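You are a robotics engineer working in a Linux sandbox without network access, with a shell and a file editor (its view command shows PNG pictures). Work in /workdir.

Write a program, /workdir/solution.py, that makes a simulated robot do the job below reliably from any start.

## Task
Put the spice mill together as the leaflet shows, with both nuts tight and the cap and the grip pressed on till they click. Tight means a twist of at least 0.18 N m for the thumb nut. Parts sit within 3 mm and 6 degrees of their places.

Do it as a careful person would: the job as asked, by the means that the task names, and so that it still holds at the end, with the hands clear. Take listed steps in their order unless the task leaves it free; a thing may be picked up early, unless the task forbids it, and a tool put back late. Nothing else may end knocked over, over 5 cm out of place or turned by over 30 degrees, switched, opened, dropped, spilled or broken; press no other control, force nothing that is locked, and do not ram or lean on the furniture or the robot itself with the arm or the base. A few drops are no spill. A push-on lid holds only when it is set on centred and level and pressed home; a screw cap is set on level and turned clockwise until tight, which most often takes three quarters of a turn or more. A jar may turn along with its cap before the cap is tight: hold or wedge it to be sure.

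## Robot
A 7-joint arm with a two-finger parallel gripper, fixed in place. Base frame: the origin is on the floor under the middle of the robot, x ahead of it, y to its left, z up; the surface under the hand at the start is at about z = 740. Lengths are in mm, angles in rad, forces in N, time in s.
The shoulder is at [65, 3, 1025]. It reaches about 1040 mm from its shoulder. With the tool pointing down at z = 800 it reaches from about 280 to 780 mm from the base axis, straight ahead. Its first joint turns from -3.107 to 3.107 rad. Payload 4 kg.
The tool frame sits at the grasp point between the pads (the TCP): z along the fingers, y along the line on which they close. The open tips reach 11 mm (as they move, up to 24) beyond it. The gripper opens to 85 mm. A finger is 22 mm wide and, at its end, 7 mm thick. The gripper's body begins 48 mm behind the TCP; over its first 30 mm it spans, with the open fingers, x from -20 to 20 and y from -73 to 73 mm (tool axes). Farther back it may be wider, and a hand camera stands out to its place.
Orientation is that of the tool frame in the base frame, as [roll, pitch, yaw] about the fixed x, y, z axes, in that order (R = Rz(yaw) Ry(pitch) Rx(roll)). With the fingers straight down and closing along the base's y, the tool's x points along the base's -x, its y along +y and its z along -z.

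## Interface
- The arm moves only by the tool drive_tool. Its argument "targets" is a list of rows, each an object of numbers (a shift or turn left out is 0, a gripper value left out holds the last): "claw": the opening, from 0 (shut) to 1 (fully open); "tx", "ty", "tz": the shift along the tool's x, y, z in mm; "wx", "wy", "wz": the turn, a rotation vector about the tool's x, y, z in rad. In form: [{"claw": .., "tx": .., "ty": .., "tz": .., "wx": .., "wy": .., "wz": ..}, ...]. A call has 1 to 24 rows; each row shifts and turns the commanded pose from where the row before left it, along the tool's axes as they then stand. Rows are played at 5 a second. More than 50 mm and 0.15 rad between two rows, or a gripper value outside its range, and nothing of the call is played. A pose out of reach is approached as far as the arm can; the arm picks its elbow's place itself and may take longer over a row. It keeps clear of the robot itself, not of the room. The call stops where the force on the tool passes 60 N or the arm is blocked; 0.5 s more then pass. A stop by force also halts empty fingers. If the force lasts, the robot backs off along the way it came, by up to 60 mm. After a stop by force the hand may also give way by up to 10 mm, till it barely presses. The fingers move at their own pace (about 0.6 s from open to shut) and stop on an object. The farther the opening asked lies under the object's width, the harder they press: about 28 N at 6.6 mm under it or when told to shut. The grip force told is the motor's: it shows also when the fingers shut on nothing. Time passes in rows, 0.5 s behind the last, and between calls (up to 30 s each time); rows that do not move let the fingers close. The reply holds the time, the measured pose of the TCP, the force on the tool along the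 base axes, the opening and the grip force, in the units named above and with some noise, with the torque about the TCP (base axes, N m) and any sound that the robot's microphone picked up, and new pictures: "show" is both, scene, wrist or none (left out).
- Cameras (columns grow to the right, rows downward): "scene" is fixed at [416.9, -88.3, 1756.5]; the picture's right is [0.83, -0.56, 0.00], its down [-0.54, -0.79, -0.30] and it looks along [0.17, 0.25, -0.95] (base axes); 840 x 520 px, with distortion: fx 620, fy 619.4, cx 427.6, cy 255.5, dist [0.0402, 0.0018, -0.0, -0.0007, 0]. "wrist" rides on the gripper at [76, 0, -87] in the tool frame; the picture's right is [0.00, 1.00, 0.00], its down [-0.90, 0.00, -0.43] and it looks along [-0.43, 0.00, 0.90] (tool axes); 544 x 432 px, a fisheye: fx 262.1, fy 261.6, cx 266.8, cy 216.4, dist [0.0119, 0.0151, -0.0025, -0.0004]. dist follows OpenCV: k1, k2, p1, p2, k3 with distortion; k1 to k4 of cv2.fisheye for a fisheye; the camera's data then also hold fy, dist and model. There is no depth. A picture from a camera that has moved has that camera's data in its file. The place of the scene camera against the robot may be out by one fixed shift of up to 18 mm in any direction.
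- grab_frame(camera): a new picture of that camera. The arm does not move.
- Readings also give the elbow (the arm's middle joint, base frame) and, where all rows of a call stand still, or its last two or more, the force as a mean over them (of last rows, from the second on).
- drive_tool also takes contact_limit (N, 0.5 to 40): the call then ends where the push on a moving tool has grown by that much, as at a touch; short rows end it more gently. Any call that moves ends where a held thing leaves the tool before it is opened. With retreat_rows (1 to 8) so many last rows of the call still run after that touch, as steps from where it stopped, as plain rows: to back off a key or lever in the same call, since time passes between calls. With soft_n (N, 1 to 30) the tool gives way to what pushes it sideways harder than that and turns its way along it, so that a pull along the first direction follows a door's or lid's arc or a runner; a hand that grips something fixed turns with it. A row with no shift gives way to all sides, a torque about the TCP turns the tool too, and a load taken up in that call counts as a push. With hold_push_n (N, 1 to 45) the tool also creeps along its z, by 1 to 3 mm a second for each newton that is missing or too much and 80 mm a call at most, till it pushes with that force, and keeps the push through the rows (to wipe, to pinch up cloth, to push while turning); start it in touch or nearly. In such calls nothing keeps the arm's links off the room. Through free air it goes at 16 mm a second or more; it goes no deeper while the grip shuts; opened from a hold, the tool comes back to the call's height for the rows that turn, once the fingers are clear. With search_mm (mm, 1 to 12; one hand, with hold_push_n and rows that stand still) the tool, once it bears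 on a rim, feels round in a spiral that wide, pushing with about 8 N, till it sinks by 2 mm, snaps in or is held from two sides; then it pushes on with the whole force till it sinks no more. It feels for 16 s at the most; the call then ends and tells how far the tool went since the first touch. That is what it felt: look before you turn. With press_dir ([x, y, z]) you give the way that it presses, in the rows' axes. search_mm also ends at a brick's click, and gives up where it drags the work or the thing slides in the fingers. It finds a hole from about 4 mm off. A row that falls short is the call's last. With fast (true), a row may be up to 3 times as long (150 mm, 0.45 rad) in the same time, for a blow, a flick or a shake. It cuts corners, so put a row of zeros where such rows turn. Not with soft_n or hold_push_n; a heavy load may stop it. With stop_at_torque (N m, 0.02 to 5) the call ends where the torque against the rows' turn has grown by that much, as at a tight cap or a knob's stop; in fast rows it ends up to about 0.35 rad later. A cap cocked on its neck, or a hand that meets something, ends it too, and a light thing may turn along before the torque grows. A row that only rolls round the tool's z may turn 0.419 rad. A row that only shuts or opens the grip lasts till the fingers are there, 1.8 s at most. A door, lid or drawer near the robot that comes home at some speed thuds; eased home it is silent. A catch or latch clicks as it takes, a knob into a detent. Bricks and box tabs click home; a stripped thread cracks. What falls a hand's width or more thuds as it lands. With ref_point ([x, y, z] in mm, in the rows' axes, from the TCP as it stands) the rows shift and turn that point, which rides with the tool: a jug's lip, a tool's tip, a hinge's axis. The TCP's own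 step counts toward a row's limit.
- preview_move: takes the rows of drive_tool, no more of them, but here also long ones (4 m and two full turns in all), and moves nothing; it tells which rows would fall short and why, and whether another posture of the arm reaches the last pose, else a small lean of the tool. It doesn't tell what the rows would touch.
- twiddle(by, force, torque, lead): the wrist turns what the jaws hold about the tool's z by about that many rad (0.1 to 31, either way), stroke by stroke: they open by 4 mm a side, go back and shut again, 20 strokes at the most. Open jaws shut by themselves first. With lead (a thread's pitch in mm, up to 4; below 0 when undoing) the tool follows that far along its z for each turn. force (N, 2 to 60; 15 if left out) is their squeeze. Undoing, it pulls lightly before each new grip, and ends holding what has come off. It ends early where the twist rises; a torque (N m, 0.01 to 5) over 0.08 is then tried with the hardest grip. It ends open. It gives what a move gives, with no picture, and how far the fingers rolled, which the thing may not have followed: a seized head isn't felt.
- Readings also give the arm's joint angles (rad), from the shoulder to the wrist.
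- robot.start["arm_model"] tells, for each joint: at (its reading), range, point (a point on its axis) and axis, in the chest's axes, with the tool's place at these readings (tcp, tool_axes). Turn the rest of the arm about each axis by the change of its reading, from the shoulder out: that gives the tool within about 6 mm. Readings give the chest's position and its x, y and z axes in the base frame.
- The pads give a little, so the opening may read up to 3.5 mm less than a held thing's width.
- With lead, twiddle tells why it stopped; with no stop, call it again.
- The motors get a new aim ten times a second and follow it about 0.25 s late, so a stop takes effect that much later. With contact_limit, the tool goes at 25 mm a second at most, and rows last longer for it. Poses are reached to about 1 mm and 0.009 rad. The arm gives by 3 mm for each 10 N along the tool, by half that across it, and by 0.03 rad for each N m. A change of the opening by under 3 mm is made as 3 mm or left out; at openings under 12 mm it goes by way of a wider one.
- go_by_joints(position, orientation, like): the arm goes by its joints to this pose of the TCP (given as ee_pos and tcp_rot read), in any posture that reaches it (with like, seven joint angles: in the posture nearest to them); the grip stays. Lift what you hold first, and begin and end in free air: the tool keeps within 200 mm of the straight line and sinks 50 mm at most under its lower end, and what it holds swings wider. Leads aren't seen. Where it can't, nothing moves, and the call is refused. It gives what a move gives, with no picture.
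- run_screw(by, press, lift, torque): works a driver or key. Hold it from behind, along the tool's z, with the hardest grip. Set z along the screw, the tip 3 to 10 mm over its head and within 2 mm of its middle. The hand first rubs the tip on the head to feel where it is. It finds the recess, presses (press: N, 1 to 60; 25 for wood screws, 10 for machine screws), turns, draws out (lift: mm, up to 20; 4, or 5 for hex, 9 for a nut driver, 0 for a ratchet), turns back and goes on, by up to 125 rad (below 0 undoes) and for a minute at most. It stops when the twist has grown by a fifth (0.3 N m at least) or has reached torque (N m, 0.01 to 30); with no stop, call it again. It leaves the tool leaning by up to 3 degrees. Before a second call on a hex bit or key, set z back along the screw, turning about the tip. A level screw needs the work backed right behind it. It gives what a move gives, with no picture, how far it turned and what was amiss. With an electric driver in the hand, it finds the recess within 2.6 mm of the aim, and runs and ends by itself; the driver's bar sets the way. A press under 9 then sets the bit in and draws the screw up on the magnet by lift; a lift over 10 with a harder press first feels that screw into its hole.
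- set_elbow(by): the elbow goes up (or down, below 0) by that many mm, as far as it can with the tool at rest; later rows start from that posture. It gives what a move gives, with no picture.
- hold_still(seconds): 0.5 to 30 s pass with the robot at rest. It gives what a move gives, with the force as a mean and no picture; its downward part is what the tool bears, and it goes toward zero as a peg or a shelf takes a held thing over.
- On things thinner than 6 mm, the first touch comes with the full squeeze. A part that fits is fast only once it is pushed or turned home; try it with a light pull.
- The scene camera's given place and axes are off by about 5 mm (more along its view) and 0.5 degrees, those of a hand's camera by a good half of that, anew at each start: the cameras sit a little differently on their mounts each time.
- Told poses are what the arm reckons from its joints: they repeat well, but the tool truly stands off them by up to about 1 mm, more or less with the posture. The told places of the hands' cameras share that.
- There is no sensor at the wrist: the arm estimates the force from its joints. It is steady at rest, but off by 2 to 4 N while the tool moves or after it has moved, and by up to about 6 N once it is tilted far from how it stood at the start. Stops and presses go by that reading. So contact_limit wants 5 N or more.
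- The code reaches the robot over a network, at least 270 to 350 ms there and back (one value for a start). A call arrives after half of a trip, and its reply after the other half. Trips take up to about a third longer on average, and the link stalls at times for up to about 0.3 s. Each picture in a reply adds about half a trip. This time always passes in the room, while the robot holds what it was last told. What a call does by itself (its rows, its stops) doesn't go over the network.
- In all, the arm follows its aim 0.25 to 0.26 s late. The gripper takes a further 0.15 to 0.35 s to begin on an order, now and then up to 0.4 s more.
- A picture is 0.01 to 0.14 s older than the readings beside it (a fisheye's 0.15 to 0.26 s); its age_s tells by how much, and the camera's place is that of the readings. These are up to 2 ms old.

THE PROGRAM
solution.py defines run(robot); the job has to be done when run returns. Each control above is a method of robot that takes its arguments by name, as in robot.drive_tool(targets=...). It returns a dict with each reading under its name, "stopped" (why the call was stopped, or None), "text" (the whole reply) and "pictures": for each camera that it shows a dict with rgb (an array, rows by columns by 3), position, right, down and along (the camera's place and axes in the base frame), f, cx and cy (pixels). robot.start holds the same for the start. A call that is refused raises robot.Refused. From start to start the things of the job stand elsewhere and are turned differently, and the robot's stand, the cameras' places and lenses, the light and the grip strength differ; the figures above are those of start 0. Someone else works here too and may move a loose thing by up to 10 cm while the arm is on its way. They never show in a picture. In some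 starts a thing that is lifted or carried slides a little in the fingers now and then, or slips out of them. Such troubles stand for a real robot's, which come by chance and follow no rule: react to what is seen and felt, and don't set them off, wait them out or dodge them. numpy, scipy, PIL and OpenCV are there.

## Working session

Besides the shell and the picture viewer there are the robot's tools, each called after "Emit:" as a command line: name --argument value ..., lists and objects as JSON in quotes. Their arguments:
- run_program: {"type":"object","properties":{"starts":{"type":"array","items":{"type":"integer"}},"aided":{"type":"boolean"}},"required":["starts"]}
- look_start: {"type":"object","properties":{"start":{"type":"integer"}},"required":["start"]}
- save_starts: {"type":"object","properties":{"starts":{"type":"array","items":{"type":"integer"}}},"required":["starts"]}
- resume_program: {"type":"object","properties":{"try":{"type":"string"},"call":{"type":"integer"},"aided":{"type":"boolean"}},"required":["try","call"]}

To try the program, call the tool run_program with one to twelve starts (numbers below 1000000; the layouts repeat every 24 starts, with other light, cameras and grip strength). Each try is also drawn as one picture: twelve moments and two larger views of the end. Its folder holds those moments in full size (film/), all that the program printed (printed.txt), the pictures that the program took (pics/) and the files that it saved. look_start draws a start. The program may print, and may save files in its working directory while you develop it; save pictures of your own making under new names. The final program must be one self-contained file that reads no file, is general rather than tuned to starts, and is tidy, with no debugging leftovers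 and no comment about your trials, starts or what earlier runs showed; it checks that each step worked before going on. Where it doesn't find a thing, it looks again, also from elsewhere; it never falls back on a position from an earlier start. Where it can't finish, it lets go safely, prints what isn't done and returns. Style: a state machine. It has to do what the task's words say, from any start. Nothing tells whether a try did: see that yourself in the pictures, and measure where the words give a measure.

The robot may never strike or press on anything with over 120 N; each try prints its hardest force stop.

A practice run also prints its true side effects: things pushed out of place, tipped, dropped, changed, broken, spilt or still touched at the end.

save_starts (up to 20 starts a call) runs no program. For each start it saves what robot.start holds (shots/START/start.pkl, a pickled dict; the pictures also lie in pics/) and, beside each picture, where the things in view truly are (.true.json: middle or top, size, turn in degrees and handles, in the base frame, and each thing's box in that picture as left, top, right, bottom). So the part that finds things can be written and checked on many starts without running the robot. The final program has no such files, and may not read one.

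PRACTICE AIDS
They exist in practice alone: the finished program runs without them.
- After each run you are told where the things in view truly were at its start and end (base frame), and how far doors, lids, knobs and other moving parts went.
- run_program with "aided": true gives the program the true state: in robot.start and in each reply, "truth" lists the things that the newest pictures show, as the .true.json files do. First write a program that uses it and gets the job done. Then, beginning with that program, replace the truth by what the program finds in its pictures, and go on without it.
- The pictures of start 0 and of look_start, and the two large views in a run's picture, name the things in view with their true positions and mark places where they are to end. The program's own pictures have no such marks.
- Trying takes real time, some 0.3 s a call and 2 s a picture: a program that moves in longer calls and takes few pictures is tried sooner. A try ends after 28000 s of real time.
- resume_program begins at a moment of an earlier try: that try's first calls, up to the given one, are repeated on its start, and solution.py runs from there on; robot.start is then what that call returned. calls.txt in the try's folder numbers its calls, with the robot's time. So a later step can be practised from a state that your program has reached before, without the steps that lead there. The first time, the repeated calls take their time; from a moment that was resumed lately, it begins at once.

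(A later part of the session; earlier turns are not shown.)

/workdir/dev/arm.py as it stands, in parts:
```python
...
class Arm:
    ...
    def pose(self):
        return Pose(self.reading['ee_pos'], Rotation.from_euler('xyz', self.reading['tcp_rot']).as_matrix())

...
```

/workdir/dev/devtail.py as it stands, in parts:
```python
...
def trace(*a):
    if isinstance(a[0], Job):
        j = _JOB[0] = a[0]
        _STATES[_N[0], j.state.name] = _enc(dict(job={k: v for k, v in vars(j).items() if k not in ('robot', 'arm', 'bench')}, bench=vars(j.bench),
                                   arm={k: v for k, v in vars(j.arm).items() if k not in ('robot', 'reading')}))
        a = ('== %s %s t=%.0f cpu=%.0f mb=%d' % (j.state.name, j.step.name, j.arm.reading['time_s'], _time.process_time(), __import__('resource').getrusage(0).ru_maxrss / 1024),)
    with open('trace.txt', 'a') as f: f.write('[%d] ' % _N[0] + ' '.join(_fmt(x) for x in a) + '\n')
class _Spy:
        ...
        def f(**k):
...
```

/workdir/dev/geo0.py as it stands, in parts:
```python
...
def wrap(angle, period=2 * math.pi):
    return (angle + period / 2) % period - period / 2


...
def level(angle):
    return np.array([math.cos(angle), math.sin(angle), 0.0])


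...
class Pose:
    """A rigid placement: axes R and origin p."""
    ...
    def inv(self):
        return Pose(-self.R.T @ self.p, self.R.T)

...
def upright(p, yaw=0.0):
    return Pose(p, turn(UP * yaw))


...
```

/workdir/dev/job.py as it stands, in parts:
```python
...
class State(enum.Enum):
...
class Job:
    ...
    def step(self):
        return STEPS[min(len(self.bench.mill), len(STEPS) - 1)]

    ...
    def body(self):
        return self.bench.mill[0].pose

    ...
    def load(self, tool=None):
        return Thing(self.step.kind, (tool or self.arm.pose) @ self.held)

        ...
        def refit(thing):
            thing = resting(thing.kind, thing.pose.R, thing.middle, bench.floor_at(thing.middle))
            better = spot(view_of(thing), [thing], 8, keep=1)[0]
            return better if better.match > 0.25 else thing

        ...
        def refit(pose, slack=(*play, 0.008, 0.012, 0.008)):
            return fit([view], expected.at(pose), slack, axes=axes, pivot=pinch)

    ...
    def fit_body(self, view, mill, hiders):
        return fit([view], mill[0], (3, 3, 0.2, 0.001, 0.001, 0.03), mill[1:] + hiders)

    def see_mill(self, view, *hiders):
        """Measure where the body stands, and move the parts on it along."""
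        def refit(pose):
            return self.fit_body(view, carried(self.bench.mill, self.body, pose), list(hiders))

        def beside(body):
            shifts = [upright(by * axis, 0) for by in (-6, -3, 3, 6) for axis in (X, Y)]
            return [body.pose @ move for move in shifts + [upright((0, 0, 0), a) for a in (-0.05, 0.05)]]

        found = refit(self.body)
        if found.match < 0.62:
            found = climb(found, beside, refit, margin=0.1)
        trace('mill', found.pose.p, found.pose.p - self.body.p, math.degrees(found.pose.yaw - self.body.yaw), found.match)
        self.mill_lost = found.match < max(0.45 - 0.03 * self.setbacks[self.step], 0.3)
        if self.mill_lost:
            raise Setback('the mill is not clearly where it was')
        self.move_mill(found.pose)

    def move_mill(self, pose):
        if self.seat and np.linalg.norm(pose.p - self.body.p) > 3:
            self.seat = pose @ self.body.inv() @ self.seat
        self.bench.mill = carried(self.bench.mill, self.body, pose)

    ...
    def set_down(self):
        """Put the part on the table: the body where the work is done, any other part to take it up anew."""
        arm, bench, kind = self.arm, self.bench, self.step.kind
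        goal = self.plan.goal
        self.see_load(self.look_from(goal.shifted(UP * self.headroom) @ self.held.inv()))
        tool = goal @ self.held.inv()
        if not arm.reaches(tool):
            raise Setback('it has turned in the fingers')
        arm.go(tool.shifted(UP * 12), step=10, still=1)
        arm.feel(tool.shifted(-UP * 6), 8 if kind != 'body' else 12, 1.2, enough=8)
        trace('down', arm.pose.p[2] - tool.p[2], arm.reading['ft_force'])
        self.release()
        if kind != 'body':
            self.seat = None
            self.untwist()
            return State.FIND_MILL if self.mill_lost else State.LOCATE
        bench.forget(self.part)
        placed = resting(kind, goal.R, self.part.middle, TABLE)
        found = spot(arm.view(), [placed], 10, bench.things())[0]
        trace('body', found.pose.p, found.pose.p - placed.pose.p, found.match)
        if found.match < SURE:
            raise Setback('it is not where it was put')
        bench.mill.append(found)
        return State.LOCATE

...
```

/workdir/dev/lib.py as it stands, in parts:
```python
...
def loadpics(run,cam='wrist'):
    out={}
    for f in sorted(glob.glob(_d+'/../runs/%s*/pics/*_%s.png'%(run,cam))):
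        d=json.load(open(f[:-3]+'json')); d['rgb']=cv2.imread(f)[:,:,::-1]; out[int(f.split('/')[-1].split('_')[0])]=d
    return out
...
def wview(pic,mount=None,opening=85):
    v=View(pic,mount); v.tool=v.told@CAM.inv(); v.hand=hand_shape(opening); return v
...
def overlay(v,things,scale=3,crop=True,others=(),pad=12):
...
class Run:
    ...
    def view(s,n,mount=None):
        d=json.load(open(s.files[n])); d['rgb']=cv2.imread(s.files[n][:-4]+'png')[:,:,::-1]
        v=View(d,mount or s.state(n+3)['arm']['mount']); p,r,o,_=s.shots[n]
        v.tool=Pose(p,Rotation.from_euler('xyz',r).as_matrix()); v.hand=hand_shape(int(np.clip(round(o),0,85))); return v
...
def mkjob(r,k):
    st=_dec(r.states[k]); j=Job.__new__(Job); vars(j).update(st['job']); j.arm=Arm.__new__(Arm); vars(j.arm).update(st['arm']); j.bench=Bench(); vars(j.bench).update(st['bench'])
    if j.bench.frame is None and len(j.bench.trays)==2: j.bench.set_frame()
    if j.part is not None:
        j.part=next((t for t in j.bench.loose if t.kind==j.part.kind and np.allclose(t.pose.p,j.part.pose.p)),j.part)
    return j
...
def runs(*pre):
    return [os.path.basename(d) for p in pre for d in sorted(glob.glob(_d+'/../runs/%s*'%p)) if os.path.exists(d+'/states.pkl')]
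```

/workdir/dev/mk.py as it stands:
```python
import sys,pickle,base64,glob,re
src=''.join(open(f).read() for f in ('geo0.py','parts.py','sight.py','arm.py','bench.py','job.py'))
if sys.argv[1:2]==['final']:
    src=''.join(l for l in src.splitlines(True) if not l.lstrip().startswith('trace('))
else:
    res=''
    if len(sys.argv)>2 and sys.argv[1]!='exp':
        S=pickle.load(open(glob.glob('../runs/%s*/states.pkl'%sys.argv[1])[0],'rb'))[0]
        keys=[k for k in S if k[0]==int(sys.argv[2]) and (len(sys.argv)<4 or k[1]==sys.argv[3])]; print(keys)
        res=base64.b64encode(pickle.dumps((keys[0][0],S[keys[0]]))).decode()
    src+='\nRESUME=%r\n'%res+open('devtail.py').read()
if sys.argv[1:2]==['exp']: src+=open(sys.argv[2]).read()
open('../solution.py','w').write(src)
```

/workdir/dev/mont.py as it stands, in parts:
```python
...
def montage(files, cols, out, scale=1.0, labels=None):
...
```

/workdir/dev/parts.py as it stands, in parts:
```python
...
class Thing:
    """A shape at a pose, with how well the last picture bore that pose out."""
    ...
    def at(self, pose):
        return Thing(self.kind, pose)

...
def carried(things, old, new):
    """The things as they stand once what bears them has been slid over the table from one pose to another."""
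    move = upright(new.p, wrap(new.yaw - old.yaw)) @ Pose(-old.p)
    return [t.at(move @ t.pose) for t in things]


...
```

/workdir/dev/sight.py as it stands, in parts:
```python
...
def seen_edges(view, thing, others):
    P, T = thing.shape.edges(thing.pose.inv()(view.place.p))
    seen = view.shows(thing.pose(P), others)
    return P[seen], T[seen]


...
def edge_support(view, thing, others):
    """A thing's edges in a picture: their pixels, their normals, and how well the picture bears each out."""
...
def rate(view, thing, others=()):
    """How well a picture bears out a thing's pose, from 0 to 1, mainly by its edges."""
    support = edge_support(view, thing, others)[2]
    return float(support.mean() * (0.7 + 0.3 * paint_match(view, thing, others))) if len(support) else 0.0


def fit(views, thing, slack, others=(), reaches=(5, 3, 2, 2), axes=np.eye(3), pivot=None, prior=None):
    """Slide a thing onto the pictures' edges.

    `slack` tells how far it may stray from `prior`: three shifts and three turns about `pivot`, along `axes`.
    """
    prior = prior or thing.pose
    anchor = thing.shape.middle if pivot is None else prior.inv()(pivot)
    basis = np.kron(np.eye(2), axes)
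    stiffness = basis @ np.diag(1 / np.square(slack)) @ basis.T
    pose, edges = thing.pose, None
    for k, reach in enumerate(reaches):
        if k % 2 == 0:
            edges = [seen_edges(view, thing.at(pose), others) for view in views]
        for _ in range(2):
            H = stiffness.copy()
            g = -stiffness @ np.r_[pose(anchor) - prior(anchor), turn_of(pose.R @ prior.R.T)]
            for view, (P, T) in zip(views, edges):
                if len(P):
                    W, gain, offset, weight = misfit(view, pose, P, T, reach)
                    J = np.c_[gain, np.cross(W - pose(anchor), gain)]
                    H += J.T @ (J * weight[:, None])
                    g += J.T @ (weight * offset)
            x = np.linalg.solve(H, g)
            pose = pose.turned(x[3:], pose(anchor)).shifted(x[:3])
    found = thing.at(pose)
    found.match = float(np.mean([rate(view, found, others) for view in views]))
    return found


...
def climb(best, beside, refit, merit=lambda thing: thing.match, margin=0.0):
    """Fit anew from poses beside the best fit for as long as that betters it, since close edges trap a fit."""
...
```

```bash
cd /workdir/dev; cat > t74.py <<'E'
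from lib import *
from lib import _dec
import lib
lib.trace=lambda *a: print('   ',*[np.round(x,2) if not isinstance(x,str) and x is not None else x for x in a])
r=Run('042_start299'); ks=list(r.states)
P=loadpics('041_start299')
j=mkjob(r,(52,'CHECK')); mount=j.arm.mount; seat=j.seat
v=wview(P[94],mount,82); t0=time.time()
try: j.see_mill(v,Thing('deck',seat))
except Setback as e: print(e)
print(time.time()-t0)
true=upright([549.6,-108,740.2],math.radians(-98.1))
print('believed in true frame',true.inv()(j.body.p))
for n,op in ((123,63),(151,63),(163,63)):
    v=wview(P[n],mount,op)
    held=Pose([0,49.9 if n>123 else -49.9,19.76],mkjob(r,(44,'INSERT')).held.R)
    for off in (0,-11):
        j=mkjob(r,(44,'INSERT')); j.setbacks[j.step]=4; j.move_mill(true@upright((off,0,0),0))
        t0=time.time()
        try: j.see_mill(v,Thing('deck',v.tool@held))
        except Setback as e: print(e)
        print(n,off,true.inv()(j.body.p),'%.1fs'%(time.time()-t0))
E
python t74.py
```

```text
    mill [549.72 -99.22 740.26] [-3.7   2.06 -0.02] 1.66 0.61
1.7937119007110596
believed in true frame [-8.7  -1.12  0.06]
    mill [ 549.29 -107.65  740.36] [-0.31  0.35  0.16] 0.15 0.7
123 0 [-0.31 -0.35  0.16] 0.1s
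    mill [550.7  -97.45 740.24] [-0.45 -0.34  0.04] 0.14 0.49
123 -11 [-10.6   -0.39   0.04] 1.0s
    mill [ 549.81 -107.85  740.29] [0.21 0.15 0.09] 0.07 0.74
151 0 [-0.18  0.18  0.09] 0.1s
    mill [551.27 -97.61 740.25] [ 0.12 -0.5   0.05] 0.1 0.47
151 -11 [-10.53   0.19   0.05] 1.0s
    mill [ 549.65 -108.08  740.36] [ 0.05 -0.08  0.16] -0.08 0.75
163 0 [0.08 0.06 0.16] 0.1s
    mill [551.23 -97.49 740.31] [ 0.08 -0.38  0.11] -0.01 0.48
163 -11 [-10.64   0.13   0.11] 1.0s
```

```bash
cd /workdir/dev; sed -n 186,191p sight.py; sed -n 290,392p sight.py; grep -h "\] mill " ../runs/03[0-3]_*/trace.txt | awk '{print $NF}' | sort -n | awk '{a[NR]=$1} END{print NR, a[1], a[int(NR*0.01)], a[int(NR*0.05)], a[int(NR*0.1)], a[int(NR*0.25)], a[int(NR*0.5)], a[NR]}'
```

```text
def rate(view, thing, others=()):
    """How well a picture bears out a thing's pose, from 0 to 1, mainly by its edges."""
    support = edge_support(view, thing, others)[2]
    return float(support.mean() * (0.7 + 0.3 * paint_match(view, thing, others))) if len(support) else 0.0


def shrink_for(view, thing):
    return next((s for s in (1, 1.5, 2, 3, 4) if thing.shape.radius * view.scale(thing.middle) / s < 30), 6)


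def scores(view, thing, shrink, n):
    """How well a thing suits the picture, made smaller by `shrink`, at each shift by up to n pixels."""
    P, T, F, paints = thing.shape.template(thing.pose.inv()(view.place.p))
    uv, normal = view.across(thing.pose(P), T @ thing.pose.R.T)
    layers = np.r_[np.round(np.arctan2(normal[:, 1], normal[:, 0]) * 8 / math.pi).astype(int) % 8,
                   [8 + list(view.paints).index(p) for p in paints]].astype(int)
    weights = np.r_[np.full(len(P), 0.6 / len(P)), np.full(len(F), 0.4 / max(len(F), 1))]
    uv = np.round((np.vstack([uv, view.pixels(thing.pose(F))]) + 0.5) / shrink - 0.5).astype(int)
    windows = np.lib.stride_tricks.sliding_window_view(view.maps(shrink), (2 * n + 1, 2 * n + 1), axis=(1, 2))
    columns, rows = (np.clip(uv[:, k] + BORDER - n, 0, windows.shape[2 - k] - 1) for k in (0, 1))
    return np.tensordot(weights.astype(np.float32), windows[layers, rows, columns], 1)


def slide(view, thing, span):
    """Shift a thing by up to `span` over the table to where it suits the picture best: (score, thing)."""
    shrink = shrink_for(view, thing)
    gain = (view.pixels(thing.middle + np.eye(3)[:2]) - view.pixels(thing.middle)).T / shrink
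    n = min(int(span * np.abs(gain).max()) + 1, BORDER // 2 - 1)
    score = scores(view, thing, shrink, n)
    row, column = np.unravel_index(score.argmax(), score.shape)
    shift = np.r_[np.linalg.solve(gain, [column - n, row - n]), 0]
    return float(score.max()), thing.at(thing.pose.shifted(shift))


CUBE = np.array(list(itertools.product(np.linspace(-1, 1, 15), repeat=3)))


def float_about(views, thing, span, floor, blur=1):
    """Shift a thing by up to `span` any way above the floor to where it suits all pictures best: (score, thing)."""
    shifts, total = CUBE * span, 0.0
    shifts[:, 2] = np.maximum(shifts[:, 2], floor - thing.pose(thing.shape.edge_points)[:, 2].min())
    for view in views:
        shrink = shrink_for(view, thing) * blur
        moves = shifts @ (view.pixels(thing.middle + np.eye(3)) - view.pixels(thing.middle)) / shrink
        n = min(int(np.abs(moves).max()) + 1, BORDER // 2 - 1)
        total = total + sample(scores(view, thing, shrink, n), moves + n)
    return float(total.max()) / len(views), thing.at(thing.pose.shifted(shifts[total.argmax()]))


def headings(view, thing, around=math.pi):
    """The thing turned about the vertical in steps that its template can tell apart."""
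    flat = abs(thing.pose.R[2, 2]) > 0.99
    repeats = REPEATS.get(thing.kind, 0) if flat else 1
    if repeats == 0:
        return [thing]
    step = 3.0 * shrink_for(view, thing) / (thing.shape.radius * view.scale(thing.middle))
    limit = min(around, math.pi / repeats)
    return [thing.at(thing.pose.turned(UP * a, thing.middle)) for a in spread(-limit, limit, min(step, 0.25))]


def climb(best, beside, refit, merit=lambda thing: thing.match, margin=0.0):
    """Fit anew from poses beside the best fit for as long as that betters it, since close edges trap a fit."""
    for _ in range(4):
        trial = max(map(refit, beside(best)), key=merit)
        gain = merit(trial) - merit(best)
        if gain > margin:
            best = trial
        if gain < margin + 0.02:
            break
    return best


RESTING = (20, 20, 0.3, 0.001, 0.001, 0.5)


def spot(view, seeds, span, others=(), keep=3):
    """The best fits, best first, of things that rest within `span` of the seeds."""
    scored = sorted((slide(view, seed, span) for seed in seeds), key=lambda s: -s[0])
    chosen = []
    for _, thing in scored:
        if len(chosen) < keep and not any(np.linalg.norm(thing.middle - t.middle) < 0.4 * thing.shape.radius
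                                          and np.linalg.norm(turn_of(thing.pose.R @ t.pose.R.T)) < 0.2 for t in chosen):
            chosen.append(thing)
    fits = [fit([view], t, RESTING, others, (2 * shrink_for(view, t) + 1, 3, 2, 2)) for t in chosen]
    best = max(fits, key=lambda t: t.match, default=None)
    if best and 0.25 < best.match < 0.75:
        nudge = 1.8 * shrink_for(view, best) / view.scale(best.middle)
        spins = [k * nudge / best.shape.radius for k in (-4, -2.5, -1, 1, 2.5, 4)] * (best.kind in REPEATS)

        def beside(thing):
            return ([thing.pose.shifted(nudge * level(thing.pose.yaw + k * math.pi / 2)) for k in range(4)]
                    + [thing.pose.turned(UP * a, thing.middle) for a in spins])

        fits.append(climb(best, beside, lambda pose: fit([view], best.at(pose), RESTING, others, (4, 2, 2))))
    return sorted(fits, key=lambda t: -t.match)


def unlike(scored, most):
    """The best of (score, thing) pairs, leaving out those that are turned and placed much like a better one."""
    kept = {}
    for score, thing in sorted(scored, key=lambda pair: -pair[0]):
        lengthwise = thing.pose.R[:, 0] * (REPEATS.get(thing.kind) in (1, 2))
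        key = np.r_[thing.pose.R[:, 2], lengthwise, thing.middle / (1.5 * thing.shape.radius)]
        if len(kept) < most and all(np.linalg.norm(key - other) > 0.3 for other in kept):
            kept[tuple(key)] = score, thing
    return [thing for _, thing in kept.values()]


def square_heading(view, centre):
794 0.48 0.53 0.62 0.65 0.71 0.78 0.95
```

```bash
cd /workdir/dev; cat > t75.py <<'E'
# see_mill from perturbed beliefs
from lib import *
from lib import _dec
import sys,lib,collections
rng=np.random.default_rng(1); C=collections.Counter(); T=0; N=0
for name in runs(*sys.argv[1:]):
    r=Run(name); ks=list(r.states)
    for a,b in zip(ks,ks[1:]):
        ns=[n for n in r.files if a[0]<=n<=b[0]]
        if not ns: continue
        if a[1]=='AIM' and b[1]=='INSERT':
            j=mkjob(r,b); v=r.view(ns[-1]); hid=lambda j:[j.load(v.tool)]; k=b
        elif a[1]=='CHECK' and b[1]=='LOCATE':
            j=mkjob(r,a); v=r.view(ns[-1]); hid=lambda j:[Thing(j.step.kind,j.seat)]; k=a
        else: continue
        true=mkjob(r,b).body
        d=rng.uniform(4,20); ang=rng.choice([0,math.pi])+rng.normal()*0.6 if rng.random()<0.6 else rng.uniform(0,6.3)
        off=upright(d*level(ang),rng.normal()*0.04)
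        j.move_mill(true@off); j.setbacks[j.step]=int(rng.integers(0,3)); t0=time.process_time()
        try:
            j.see_mill(v,*hid(j)); e=np.linalg.norm((j.body.p-true.p)[:2])+70*abs(wrap(j.body.yaw-true.yaw)); res='ok' if e<1.5 else 'WRONG'
        except Setback: res='lost'
        T+=time.process_time()-t0; N+=1
        C[res]+=1
        if res=='WRONG': print(name,k,j.step.kind,off.p.round(0),true.inv()(j.body.p).round(1),flush=True)
print(C,T/N)
E
(timeout 550 python t75.py 033_start26 > o0.txt 2>&1 &) ; timeout 550 python t75.py 033_start27 032_start260 032_start261 > o1.txt 2>&1; sleep 20; tail -n 25 o0.txt o1.txt
```

```text
==> o0.txt <==
033_start265 (107, 'INSERT') nut [-15.  -6.   0.] [-14.7  -0.1   0.1]
033_start265 (176, 'CHECK') collar [-14.  -2.   0.] [-15.    0.1   0. ]
033_start266 (82, 'CHECK') spindle [12. -0.  0.] [11.1 -0.1  0. ]
033_start266 (113, 'INSERT') nut [10.  1.  0.] [14.4 -0.  -0.1]
033_start266 (126, 'CHECK') nut [-14.  -2.   0.] [-13.2   0.    0. ]
033_start266 (164, 'CHECK') cover [11.  1.  0.] [11.8  0.4  0. ]
033_start266 (178, 'CHECK') collar [-14.   4.   0.] [-15.3   0.1   0. ]
033_start266 (230, 'INSERT') cap [-13.   5.   0.] [-12.4  -0.   -0. ]
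033_start266 (244, 'CHECK') cap [19. -3.  0.] [21.3  0.2 -0. ]
033_start268 (46, 'INSERT') deck [11. -5.  0.] [12.  -0.  -0.1]
033_start268 (53, 'CHECK') deck [14. -5.  0.] [13.3  0.  -0. ]
033_start268 (99, 'CHECK') hopper [-4.  3.  0.] [-1.7 -0.  -0. ]
033_start268 (156, 'CHECK') nut [15. -8.  0.] [ 7.4 -0.  -0. ]
033_start268 (170, 'CHECK') cover [-19.  -2.   0.] [-18.6   0.   -0. ]
033_start268 (209, 'INSERT') cap [ 5. -0.  0.] [ 3.5  0.  -0. ]
033_start269 (57, 'INSERT') ring [11.  6.  0.] [12.1  0.  -0. ]
033_start269 (73, 'INSERT') spindle [15. -8.  0.] [ 9.5  0.1 -0. ]
033_start269 (82, 'CHECK') spindle [11. -0.  0.] [11.2  0.  -0. ]
033_start269 (146, 'CHECK') nut [-9.  2.  0.] [-3.3  0.  -0. ]
033_start269 (189, 'CHECK') arm [15. -1.  0.] [15.1 -0.   0. ]
033_start269 (197, 'INSERT') cap [12. -3.  0.] [13.7 -0.   0. ]
033_start269 (210, 'CHECK') cap [-15.  -7.   0.] [-15.7  -0.   -0. ]
Counter({'ok': 43, 'lost': 27, 'WRONG': 22}) 1.7977242495108698

==> o1.txt <==
033_start272 (138, 'INSERT') nut [15. -8.  0.] [11.6  0.1 -0. ]
033_start272 (159, 'INSERT') cover [-19.  -2.   0.] [-13.6  -0.1   0. ]
033_start272 (188, 'INSERT') arm [-6. -8.  0.] [-0.6 -1.3 -0. ]
033_start272 (195, 'CHECK') arm [ 5. -0.  0.] [5.8 0.  0. ]
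033_start272 (203, 'INSERT') cap [10. -0.  0.] [11.4 -0.   0. ]
033_start273 (65, 'CHECK') ring [15. -8.  0.] [14.4 -0.1 -0. ]
033_start273 (74, 'INSERT') spindle [11. -0.  0.] [10.6 -0.  -0. ]
033_start273 (99, 'CHECK') hopper [19. -2.  0.] [21.6 -0.  -0. ]
033_start273 (172, 'CHECK') collar [14. 11.  0.] [14.9 -0.1  0. ]
033_start273 (187, 'CHECK') arm [12. -3.  0.] [12. -0.  0.]
033_start273 (228, 'INSERT') grip [-6. -2.  0.] [-5.2  0.   0. ]
032_start260 (44, 'INSERT') deck [13.  0.  0.] [13.3  0.   0. ]
032_start260 (72, 'INSERT') spindle [15. 11.  0.] [15.2  0.   0. ]
032_start260 (81, 'CHECK') spindle [18.  2.  0.] [17.3 -0.   0. ]
032_start260 (122, 'CHECK') nut [-14.   3.   0.] [-13.2   0.1   0. ]
032_start260 (151, 'INSERT') cover [15.  2.  0.] [10.5 -0.   0. ]
032_start261 (65, 'INSERT') ring [19. -2.  0.] [18.   0.1 -0. ]
032_start261 (79, 'INSERT') spindle [-4.  6.  0.] [-1.5 -0.  -0. ]
032_start261 (134, 'INSERT') nut [16. -8.  0.] [18.7  0.  -0. ]
032_start261 (180, 'CHECK') nut [12. -5.  0.] [14.9 -0.1 -0. ]
032_start261 (193, 'CHECK') cover [-19.   5.   0.] [-17.8   0.3   0. ]
032_start261 (201, 'INSERT') collar [5. 2. 0.] [ 5.3 -0.2 -0. ]
032_start261 (246, 'INSERT') cap [-16.   5.   0.] [-15.9   0.1   0. ]
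032_start261 (259, 'CHECK') cap [6. 6. 0.] [5.4 0.5 0. ]
Counter({'ok': 65, 'WRONG': 41, 'lost': 35}) 1.8430876441347521
```

```bash
cd /workdir/dev; sed -n 143,186p sight.py; python - <<'E'
s=open('job.py').read()
old="""        found = refit(self.body)
        if found.match < 0.62:
            found = climb(found, beside, refit, margin=0.1)
"""
new="""        def lengthwise(body):
            others = carried(self.bench.mill, self.body, body.pose)[1:] + list(hiders)
            slides = [body.pose @ upright(by * X, 0) for by in np.arange(-30, 31, 1.5) if by]
            return sorted(slides, key=lambda pose: -rate(view, body.at(pose), others))[:3]

        found = refit(self.body)
        if found.match < 0.62:
            found = climb(found, beside, refit, margin=0.1)
        found = climb(found, lengthwise, refit, margin=0.05)
"""
assert old in s
s=s.replace(old,new)
open('job.py','w').write(s)
E
python t74.py | tail -14
(timeout 550 python t75.py 033_start26 > o0.txt 2>&1 &) ; timeout 550 python t75.py 033_start27 032_start260 032_start261 > o1.txt 2>&1; sleep 5; tail -n 25 o0.txt o1.txt
```

```text
def seen_edges(view, thing, others):
    P, T = thing.shape.edges(thing.pose.inv()(view.place.p))
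    seen = view.shows(thing.pose(P), others)
    return P[seen], T[seen]


def share_shown(view, thing, others):
    """How much of a thing the hand, the other things and the picture's frame leave in view."""
    faces = thing.shape.template(thing.pose.inv()(view.place.p))[2]
    return view.shows(thing.pose(faces), others).mean() if len(faces) else 0.0


def misfit(view, pose, P, T, reach):
    """For edge points: their places, pixels moved per millimetre, offsets to the picture's edges, weights."""
    W = pose(P)
    uv, normal = view.across(W, T @ pose.R.T)
    offset, clear = view.find_edges(uv, normal, reach)
    gain = np.stack([np.einsum('ij,ij->i', view.pixels(W + 0.01 * e) - uv, normal) / 0.01 for e in np.eye(3)], 1)
    return W, gain, offset, 0.6 * clear / (1 + (offset / (0.3 * reach)) ** 2) ** 2


def paint_match(view, thing, others):
    """How well a picture shows a thing's paints where its faces should be, from 0 to 1."""
    F, paints = thing.shape.faces(thing.pose.inv()(view.place.p))
    seen = view.shows(thing.pose(F), others)
    if not seen.any():
        return 0.0
    uv, paints = view.pixels(thing.pose(F[seen])), paints[seen]
    likeness = [sample(view.paints[p], uv[paints == p]) for p in set(paints)]
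    worst = min([a.mean() for a in likeness if len(a) >= 4], default=1.0)
    return float(ramp(np.concatenate(likeness).mean(), 0.1, 0.65) * ramp(worst, -0.2, 0.25))


def edge_support(view, thing, others):
    """A thing's edges in a picture: their pixels, their normals, and how well the picture bears each out."""
    P, T = seen_edges(view, thing, others)
    if len(P) < 20:
        return np.zeros((0, 2)), np.zeros((0, 2)), np.zeros(0)
    uv, normal = view.across(thing.pose(P), T @ thing.pose.R.T)
    offset, clear = view.find_edges(uv, normal, 2)
    return uv, normal, np.sqrt(clear) * np.exp(-0.5 * (offset / 0.7) ** 2)


def rate(view, thing, others=()):
3.1439218521118164
believed in true frame [-8.7  -1.12  0.06]
    mill [ 549.29 -107.65  740.36] [-0.31  0.35  0.16] 0.15 0.7
123 0 [-0.31 -0.35  0.16] 1.5s
    mill [ 549.3  -107.64  740.38] [ -1.85 -10.53   0.18] 0.15 0.7
123 -11 [-0.31 -0.35  0.18] 4.1s
    mill [ 549.81 -107.85  740.29] [0.21 0.15 0.09] 0.07 0.74
151 0 [-0.18  0.18  0.09] 1.6s
    mill [ 549.81 -107.83  740.31] [ -1.34 -10.72   0.11] 0.08 0.74
151 -11 [-0.2   0.18  0.11] 4.1s
    mill [ 549.65 -108.08  740.36] [ 0.05 -0.08  0.16] -0.08 0.75
163 0 [0.08 0.06 0.16] 1.7s
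    mill [ 549.66 -108.08  740.43] [ -1.49 -10.97   0.23] -0.08 0.75
163 -11 [0.07 0.07 0.23] 4.3s
==> o0.txt <==
033_start269 (182, 'INSERT') arm [14. 11.  0.] [ 0.1  3.1 -0. ]
Counter({'ok': 71, 'lost': 20, 'WRONG': 1}) 3.790027818065218

==> o1.txt <==
033_start271 (192, 'INSERT') arm [-8. -6.  0.] [ 0.1  1.1 -0. ]
033_start272 (188, 'INSERT') arm [-6. -8.  0.] [-0.6 -1.3 -0. ]
032_start261 (79, 'INSERT') spindle [-4.  6.  0.] [-1.5 -0.  -0. ]
Counter({'ok': 110, 'lost': 28, 'WRONG': 3}) 3.7396574330354624
```

```bash
cd /workdir/dev; python - <<'E'
s=open('job.py').read()
old="""            return State.FIND_MILL if self.mill_lost else State.LOCATE
"""
new="""            return State.FIND_MILL if self.mill_lost or self.setbacks[self.step] > 3 else State.LOCATE
"""
assert old in s
s=s.replace(old,new)
old='''        """Measure where the body stands, and move the parts on it along."""
'''
new='''        """Measure where the body stands, and move the parts on it along. Its long edges fit just as well when it
        has slid along them, so all such slides are compared."""
'''
assert old in s
s=s.replace(old,new)
open('job.py','w').write(s)
E
cat > t76.py <<'E'
# see_mill regression, unperturbed
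from lib import *
from lib import _dec
import sys,lib,collections
C=collections.Counter()
for name in runs(*sys.argv[1:]):
    r=Run(name); ks=list(r.states)
    for a,b in zip(ks,ks[1:]):
        ns=[n for n in r.files if a[0]<=n<=b[0]]
        if not ns: continue
        if a[1]=='AIM' and b[1]=='INSERT':
            j=mkjob(r,a); j.held=mkjob(r,b).held; v=r.view(ns[-1]); hid=lambda j:[j.load(v.tool)]
        elif a[1]=='CHECK' and b[1] in('LOCATE','FINISH'):
            j=mkjob(r,a); v=r.view(ns[-1]); hid=lambda j:[Thing(j.step.kind,j.seat)]
        else: continue
        true=mkjob(r,b).body
        try:
            j.see_mill(v,*hid(j)); e=np.linalg.norm((j.body.p-true.p)[:2])+70*abs(wrap(j.body.yaw-true.yaw)); res='ok' if e<0.3 else 'DIFF'
        except Setback: res='lost'
        C[res]+=1
        if res!='ok': print(name,a,j.step.kind,res,true.inv()(j.body.p).round(1),flush=True)
print(C)
E
(timeout 570 python t76.py 033 031_start25 > o0.txt 2>&1 &) ; timeout 570 python t76.py 032 030 > o1.txt 2>&1; sleep 5; tail -n 25 o0.txt o1.txt
```

```text
==> o0.txt <==
031_start257 (183, 'AIM') arm DIFF [-0.  -0.4  0. ]

==> o1.txt <==
030_start246 (244, 'AIM') cap DIFF [ 0.  -0.2 -0. ]
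030_start247 (226, 'AIM') grip DIFF [-0.1 -0.2  0. ]
030_start248 (70, 'AIM') spindle DIFF [ 0.4 -0.  -0.1]
030_start248 (151, 'AIM') cover DIFF [ 0.  -0.3 -0. ]
030_start248 (206, 'AIM') cap DIFF [-0.  -0.3 -0. ]
030_start249 (179, 'AIM') arm DIFF [ 4.9  0.1 -0. ]
030_start250 (51, 'CHECK') deck DIFF [-4.9 -0.  -0. ]
030_start250 (58, 'AIM') ring DIFF [-4.   0.  -0.1]
030_start250 (77, 'AIM') ring DIFF [-4.2  0.1 -0.1]
030_start250 (97, 'AIM') spindle DIFF [-3.9 -0.1 -0. ]
```

```bash
cd /workdir/dev; for r in 030_start249 030_start250; do echo $r; grep -E "\] (mill|body|SETBACK|guide) " ../runs/$r/trace.txt | sed -E 's/  +/ /g' | cut -c1-100 | awk 'NR<=40' | tail -n 32 | sed -n '1,32p' | awk '{printf "%s | ", $0; if (NR%2==0) print ""}'; echo; done
```

```text
030_start249
[29] mill [ 441.11 -318.31 740.02] [-0.25 -0.42 0.03] 0.02 0.60 | [36] mill [ 440.83 -318.05 740.02] [-0.29 0.27 -0. ] 0.08 0.70 | 
[44] mill [ 441.52 -318.05 740.16] [ 0.69 -0. 0.15] 0.02 0.78 | [50] mill [ 441.92 -318.18 740.15] [ 0.4 -0.13 -0.01] -0.08 0.61 | 
[57] mill [ 441.33 -318.25 740.09] [-0.58 -0.07 -0.07] -0.03 0.69 | [57] guide [-0.09 0.54 82. ] 180.14 0.74 | 
[65] mill [ 441.03 -317.91 740.04] [-0.3 0.34 -0.05] 0.04 0.74 | [72] mill [ 441.92 -318.68 739.97] [ 0.89 -0.76 -0.07] 0.01 0.78 | 
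[84] mill [ 441.71 -318.2 739.96] [-0.22 0.48 -0.02] 0.05 0.83 | [92] mill [ 442.03 -318.34 739.94] [ 0.32 -0.14 -0.02] -0.04 0.82 | 
[92] guide [ 0.21 -0.43 168.29] 180.35 0.42 | [100] mill [ 442.06 -318.15 739.96] [0.03 0.19 0.02] -0.05 0.76 | 
[107] mill [ 441.44 -318.12 739.87] [-0.61 0.03 -0.08] -0.07 0.84 | [120] mill [ 441.84 -318.08 739.87] [0.4 0.04 0. ] -0.29 0.83 | 
[131] mill [ 442.32 -318.93 739.85] [ 0.48 -0.85 -0.02] 0.24 0.86 | [145] mill [ 442.96 -319.52 739.83] [ 0.64 -0.6 -0.02] -0.03 0.82 | 
[152] mill [ 442.75 -319.5 739.8 ] [-0.22 0.03 -0.03] 0.14 0.84 | [152] guide [ 0.34 -0.32 168.28] 180.32 0.40 | 
[158] mill [ 442.54 -319.05 739.78] [-0.21 0.45 -0.02] -0.12 0.82 | [166] mill [ 442.68 -319.23 739.75] [ 0.14 -0.18 -0.03] 0.09 0.86 | 
[166] guide [ 0.11 -0.19 168.3 ] 180.32 0.56 | [172] mill [ 442.59 -319.01 739.73] [-0.09 0.22 -0.02] -0.06 0.82 | 
[180] mill [ 442.29 -319.81 739.73] [-0.29 -0.8 -0. ] -0.24 0.52 | [180] guide [ -0.5 -0.32 168.3 ] 180.32 0.63 | 
[186] mill [ 441.78 -319.49 739.74] [-0.52 0.32 0.01] 0.20 0.94 | [194] mill [ 442.79 -319.15 739.74] [1.02 0.34 0. ] 0.04 0.92 | 
[194] guide [ -0.9 -0.4 168.3] 180.31 0.57 | [208] mill [ 443.13 -318.97 739.74] [ 0.34 0.18 -0.01] 0.13 0.82 | 
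[228] mill [ 442.89 -319.92 739.74] [-0.25 -0.94 -0. ] -0.12 0.85 | [228] guide [ 75.77 1.44 174.77] 0.83 0.64 | 
[244] mill [ 443.05 -319.12 739.74] [0.16 0.8 0. ] 0.07 0.86 | [245] mill [ 442.6 -319.39 739.73] [-0.45 -0.28 -0.01] -0.01 0.69 | 

030_start250
[59] guide [ 0.04 -0.04 81.8 ] 0.22 0.46 | [67] mill [556.92 -9.99 740.07] [-0.22 0.13 -0.01] 0.20 0.48 | 
[67] SETBACK it is not home  | [78] mill [557.26 -9.95 740.07] [ 0.34 0.04 -0. ] -0.16 0.51 | 
[78] guide [-0.23 -0.68 81.65] 0.11 0.48 | [86] mill [557.48 -9.56 740.05] [ 0.22 0.39 -0.01] 0.09 0.50 | 
[86] SETBACK it is not home  | [98] mill [557.67 -9.65 740.05] [ 0.19 -0.09 -0.01] -0.09 0.59 | 
[107] mill [557.59 -6.51 740.04] [-0.08 3.14 -0.01] -0.11 0.72 | [115] mill [557.45 -6.02 740.02] [-0.14 0.48 -0.02] 0.22 0.87 | 
[115] guide [ -0.59 0.56 167.92] 0.05 0.46 | [122] mill [557.43 -5.84 739.99] [-0.02 0.19 -0.03] -0.09 0.80 | 
[129] mill [557.61 -6.14 739.95] [ 0.18 -0.3 -0.04] 0.03 0.71 | [143] mill [557.46 -6.1 739.97] [-0.15 0.04 0.02] -0.27 0.70 | 
[154] mill [557.6 -5.58 739.93] [ 0.13 0.52 -0.03] 0.29 0.73 | [167] mill [557.71 -5.28 739.92] [ 0.12 0.3 -0.02] -0.02 0.79 | 
[174] mill [558.15 -4.92 739.9 ] [ 0.44 0.36 -0.01] 0.31 0.82 | [174] guide [ 0.61 0.46 167.93] 0.07 0.38 | 
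[180] mill [557.74 -5.79 739.87] [-0.41 -0.87 -0.03] -0.31 0.76 | [187] mill [558.33 -5.56 739.86] [ 0.59 0.22 -0. ] -0.29 0.82 | 
[187] guide [ 1.2 0.97 167.92] 0.04 0.57 | [194] mill [557.96 -5.53 739.83] [-0.36 0.04 -0.03] 0.26 0.72 | 
[202] mill [558.08 -6.1 739.84] [ 0.12 -0.57 0. ] -0.12 0.69 | [202] guide [ 0.62 1.48 167.94] 0.06 0.68 | 
[209] mill [557.45 -6.12 739.83] [-0.64 -0.03 -0. ] 0.08 0.95 | [217] mill [558.27 -5.55 739.81] [ 0.83 0.57 -0.02] -0.02 0.82 | 
[217] guide [ 1.27 0.99 167.93] 0.06 0.36 | [231] mill [557.97 -5.88 739.79] [-0.3 -0.32 -0.02] 0.01 0.78 | 
[251] mill [558.15 -5.85 739.79] [0.18 0.03 0. ] 0.05 0.87 | [251] guide [ 77.67 0.1 174.77] -1.06 0.62 | 
[267] mill [557.78 -5.49 739.79] [-0.37 0.36 -0. ] 0.00 0.81 | [268] mill [557.85 -5.87 739.77] [ 0.07 -0.38 -0.02] 0.00 0.75 | 
```

```bash
cd /workdir/dev; cat > t77.py <<'E'
from lib import *
import lib
ims=[]
for name,k in (('030_start249',(179,'AIM')),('033_start269',(182,'INSERT')),('033_start272',(188,'INSERT'))):
    r=Run(name); ks=list(r.states)
    if k[1]=='INSERT': k=ks[ks.index(k)-1]
    b=ks[ks.index(k)+1]; ns=[n for n in r.files if k[0]<=n<=b[0]]
    j=mkjob(r,b); v=r.view(ns[-1]); hid=[j.load(v.tool)]
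    out=[]
    for by in np.arange(-9,9.1,1.5):
        m=carried(j.bench.mill,j.body,j.body@upright(by*X,0)); f=j.fit_body(v,m,hid); m=carried(j.bench.mill,j.body,f.pose)
        rs=[rate(v,t,[o for o in m+hid if o is not t]) for t in m[1:]]
        out.append('%.1f:%.2f/%.2f'%(j.body.inv()(f.pose.p)[0],f.match,np.mean([x for x in rs if x])))
    print(name,*out); print(len(seen_edges(v,j.bench.mill[0],j.bench.mill[1:]+hid)[0]))
    ims.append(overlay(v,[j.bench.mill[0]],2,False,others=j.bench.mill[1:]+hid))
montage(ims[:2],2,'m1.png')
E
python t77.py
```

```text
030_start249 -9.6:0.54/0.24 -9.5:0.54/0.24 -6.7:0.46/0.26 -1.9:0.45/0.51 -0.0:0.48/0.52 0.0:0.54/0.52 0.0:0.55/0.52 0.1:0.61/0.51 2.8:0.53/0.34 4.9:0.57/0.28 5.3:0.57/0.27 8.0:0.44/0.28 8.6:0.46/0.26
280
033_start269 -10.8:0.55/0.21 -6.5:0.42/0.24 -6.2:0.50/0.24 -1.2:0.56/0.43 -0.0:0.71/0.47 0.0:0.71/0.47 -0.1:0.70/0.47 -0.1:0.69/0.47 -0.1:0.69/0.47 4.0:0.45/0.26 5.0:0.46/0.26 7.4:0.43/0.24 9.0:0.42/0.26
279
033_start272 -10.5:0.58/0.26 -10.0:0.56/0.25 -6.2:0.52/0.29 -0.1:0.68/0.60 0.1:0.69/0.59 0.1:0.69/0.59 0.0:0.69/0.60 0.0:0.69/0.60 0.0:0.69/0.60 4.4:0.55/0.30 5.1:0.57/0.31 7.5:0.47/0.29 9.4:0.47/0.28
290
```

View /workdir/dev/m1.png

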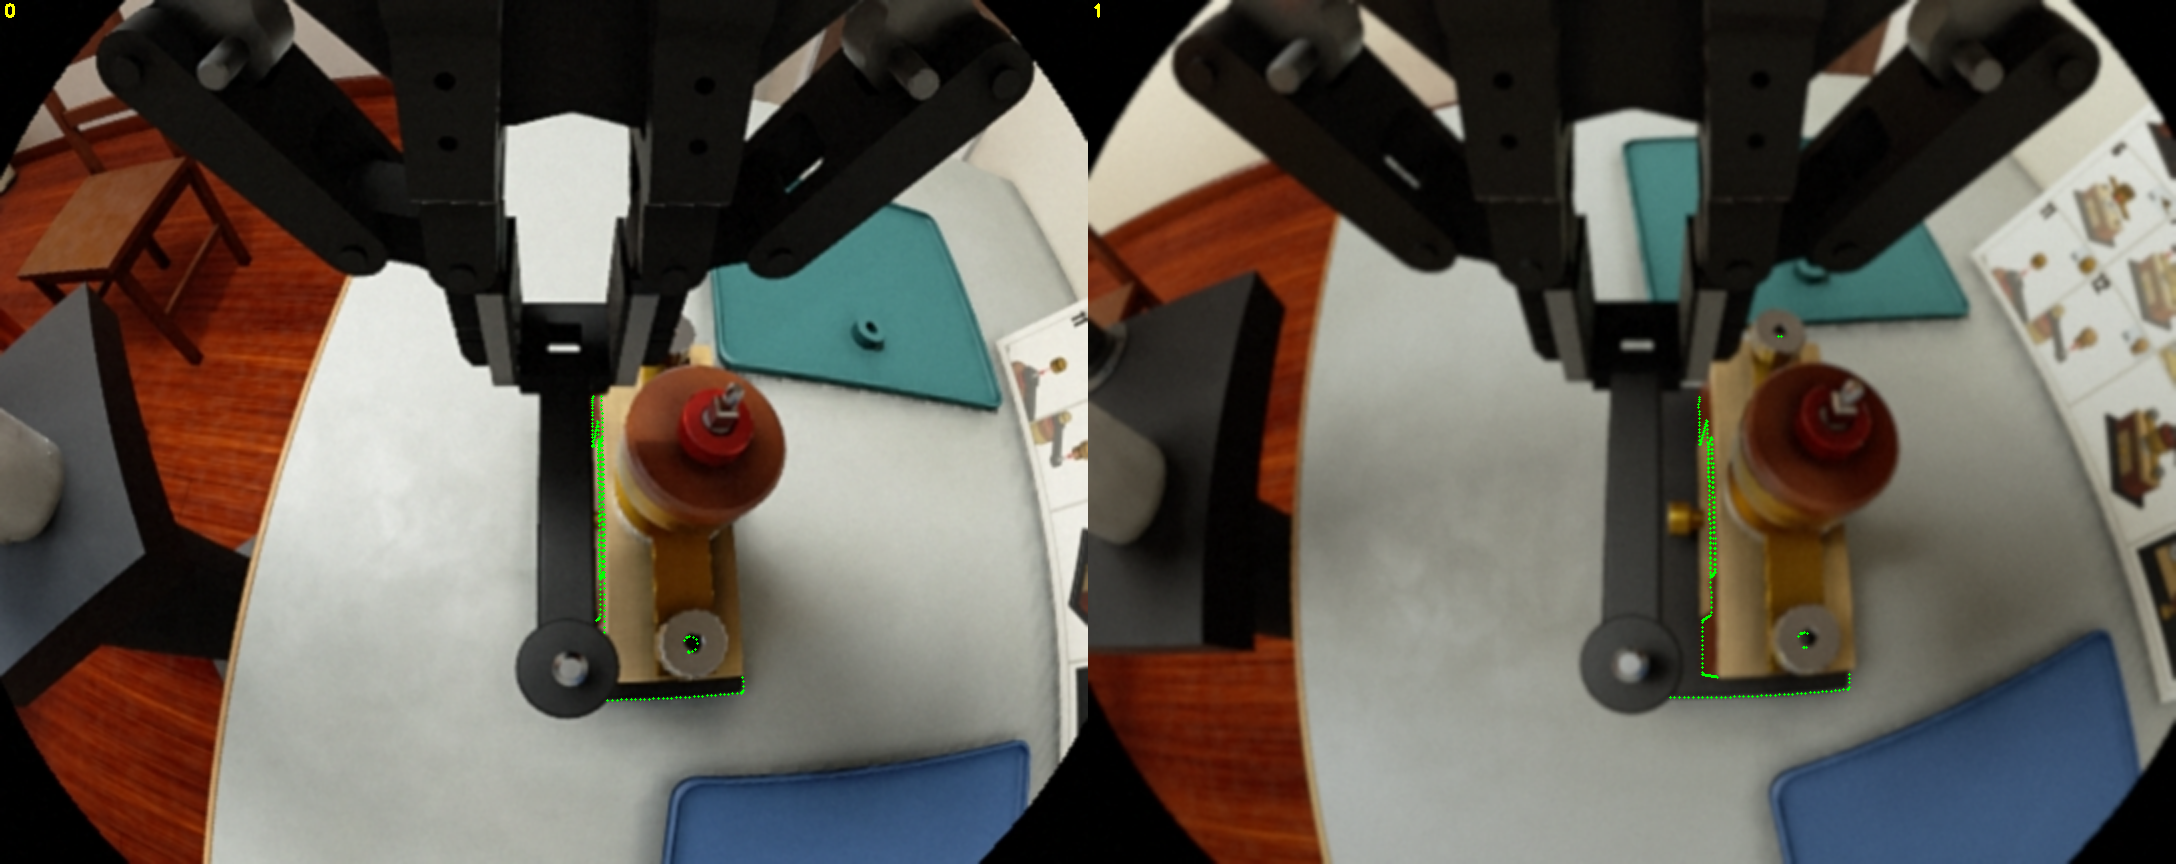

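```bash
cd /workdir/dev; python - <<'E'
s=open('job.py').read()
a=s.index("        def lengthwise(body):"); b=s.index("        trace('mill', found.pose.p")
new="""        def lengthwise(body):
            others = carried(self.bench.mill, self.body, body.pose)[1:] + list(hiders)
            slides = [body.pose @ upright(by * X, 0) for by in np.arange(-30, 31, 1.5) if by]
            return sorted(slides, key=lambda pose: -rate(view, body.at(pose), others))[:4]

        def merit(body):
            return joint_support(view, carried(self.bench.mill, self.body, body.pose), list(hiders))

        found = refit(self.body)
        if found.match < 0.62:
            found = climb(found, beside, refit, merit, 0.05)
        found = climb(found, lengthwise, refit, merit, 0.05)
"""
s=s[:a]+new+s[b:]
open('job.py','w').write(s)
s=open('sight.py').read()
old="def fit(views, thing, slack,"
new='''def joint_support(view, things, others):
    """How well a picture bears out the edges of several things together, from 0 to 1."""
    support = np.concatenate([edge_support(view, thing, [t for t in things if t is not thing] + others)[2]
                              for thing in things])
    return float(support.mean()) if len(support) else 0.0


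def fit(views, thing, slack,'''
assert s.count(old)==1
s=s.replace(old,new)
open('sight.py','w').write(s)
E
python t74.py | grep -v mill
(timeout 570 python t75.py 033_start26 > o0.txt 2>&1 &) ; timeout 570 python t75.py 033_start27 032_start260 > o1.txt 2>&1; tail -n 25 o0.txt o1.txt
```

```text
4.600100040435791
believed in true frame [-8.7  -1.12  0.06]
123 0 [-0.31 -0.35  0.16] 2.0s
123 -11 [-0.31 -0.35  0.18] 5.1s
151 0 [-0.18  0.18  0.09] 1.9s
151 -11 [-0.14  0.19  0.13] 5.2s
163 0 [0.08 0.06 0.16] 2.0s
163 -11 [0.07 0.08 0.28] 5.2s
Still running in the background as job /tmp/bash_jobs.1000/304a81f996b3 (pid 17687).
```

```bash
sleep 20; cd /workdir/dev; tail -n 25 o0.txt o1.txt; pgrep -fa t75
```

```text
==> o0.txt <==
033_start265 (233, 'INSERT') grip [-8. 12.  0.] [-0.   9.7  0. ]
Counter({'ok': 73, 'lost': 18, 'WRONG': 1}) 5.8573285549782605

==> o1.txt <==
```

```bash
cd /workdir/dev; nohup python t76.py 030 031 > o0.txt 2>&1 &
cd /workdir/dev; nohup python t76.py 032 033 029 > o1.txt 2>&1 &
sleep 560; cd /workdir/dev; cat o0.txt o1.txt
```

```text
030_start246 (244, 'AIM') cap DIFF [ 0.1 -0.2 -0. ]
030_start248 (70, 'AIM') spindle DIFF [ 0.4 -0.  -0.1]
030_start248 (151, 'AIM') cover DIFF [ 0.  -0.3 -0. ]
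030_start248 (165, 'AIM') collar DIFF [ 0.1 -0.3 -0. ]
030_start248 (206, 'AIM') cap DIFF [-0.  -0.3 -0. ]
030_start249 (50, 'CHECK') deck DIFF [-0.1  0.2 -0. ]
030_start250 (51, 'CHECK') deck DIFF [-4.9 -0.  -0. ]
030_start250 (58, 'AIM') ring DIFF [-4.6 -0.  -0.1]
030_start250 (77, 'AIM') ring DIFF [-4.2  0.1 -0.1]
032_start261 (186, 'AIM') cover DIFF [ 0.  -0.3 -0.1]
```

```bash
cd /workdir/dev; python mk.py final; cd ..; python -m py_compile solution.py && echo ok; grep -c trace solution.py; awk 'length>120' solution.py | wc -l; md5sum solution.py; cp solution.py keep/solution_043.py
```

```text
ok
0
0
3b5793f933e3744c8e8a67bc99af1080  solution.py
```

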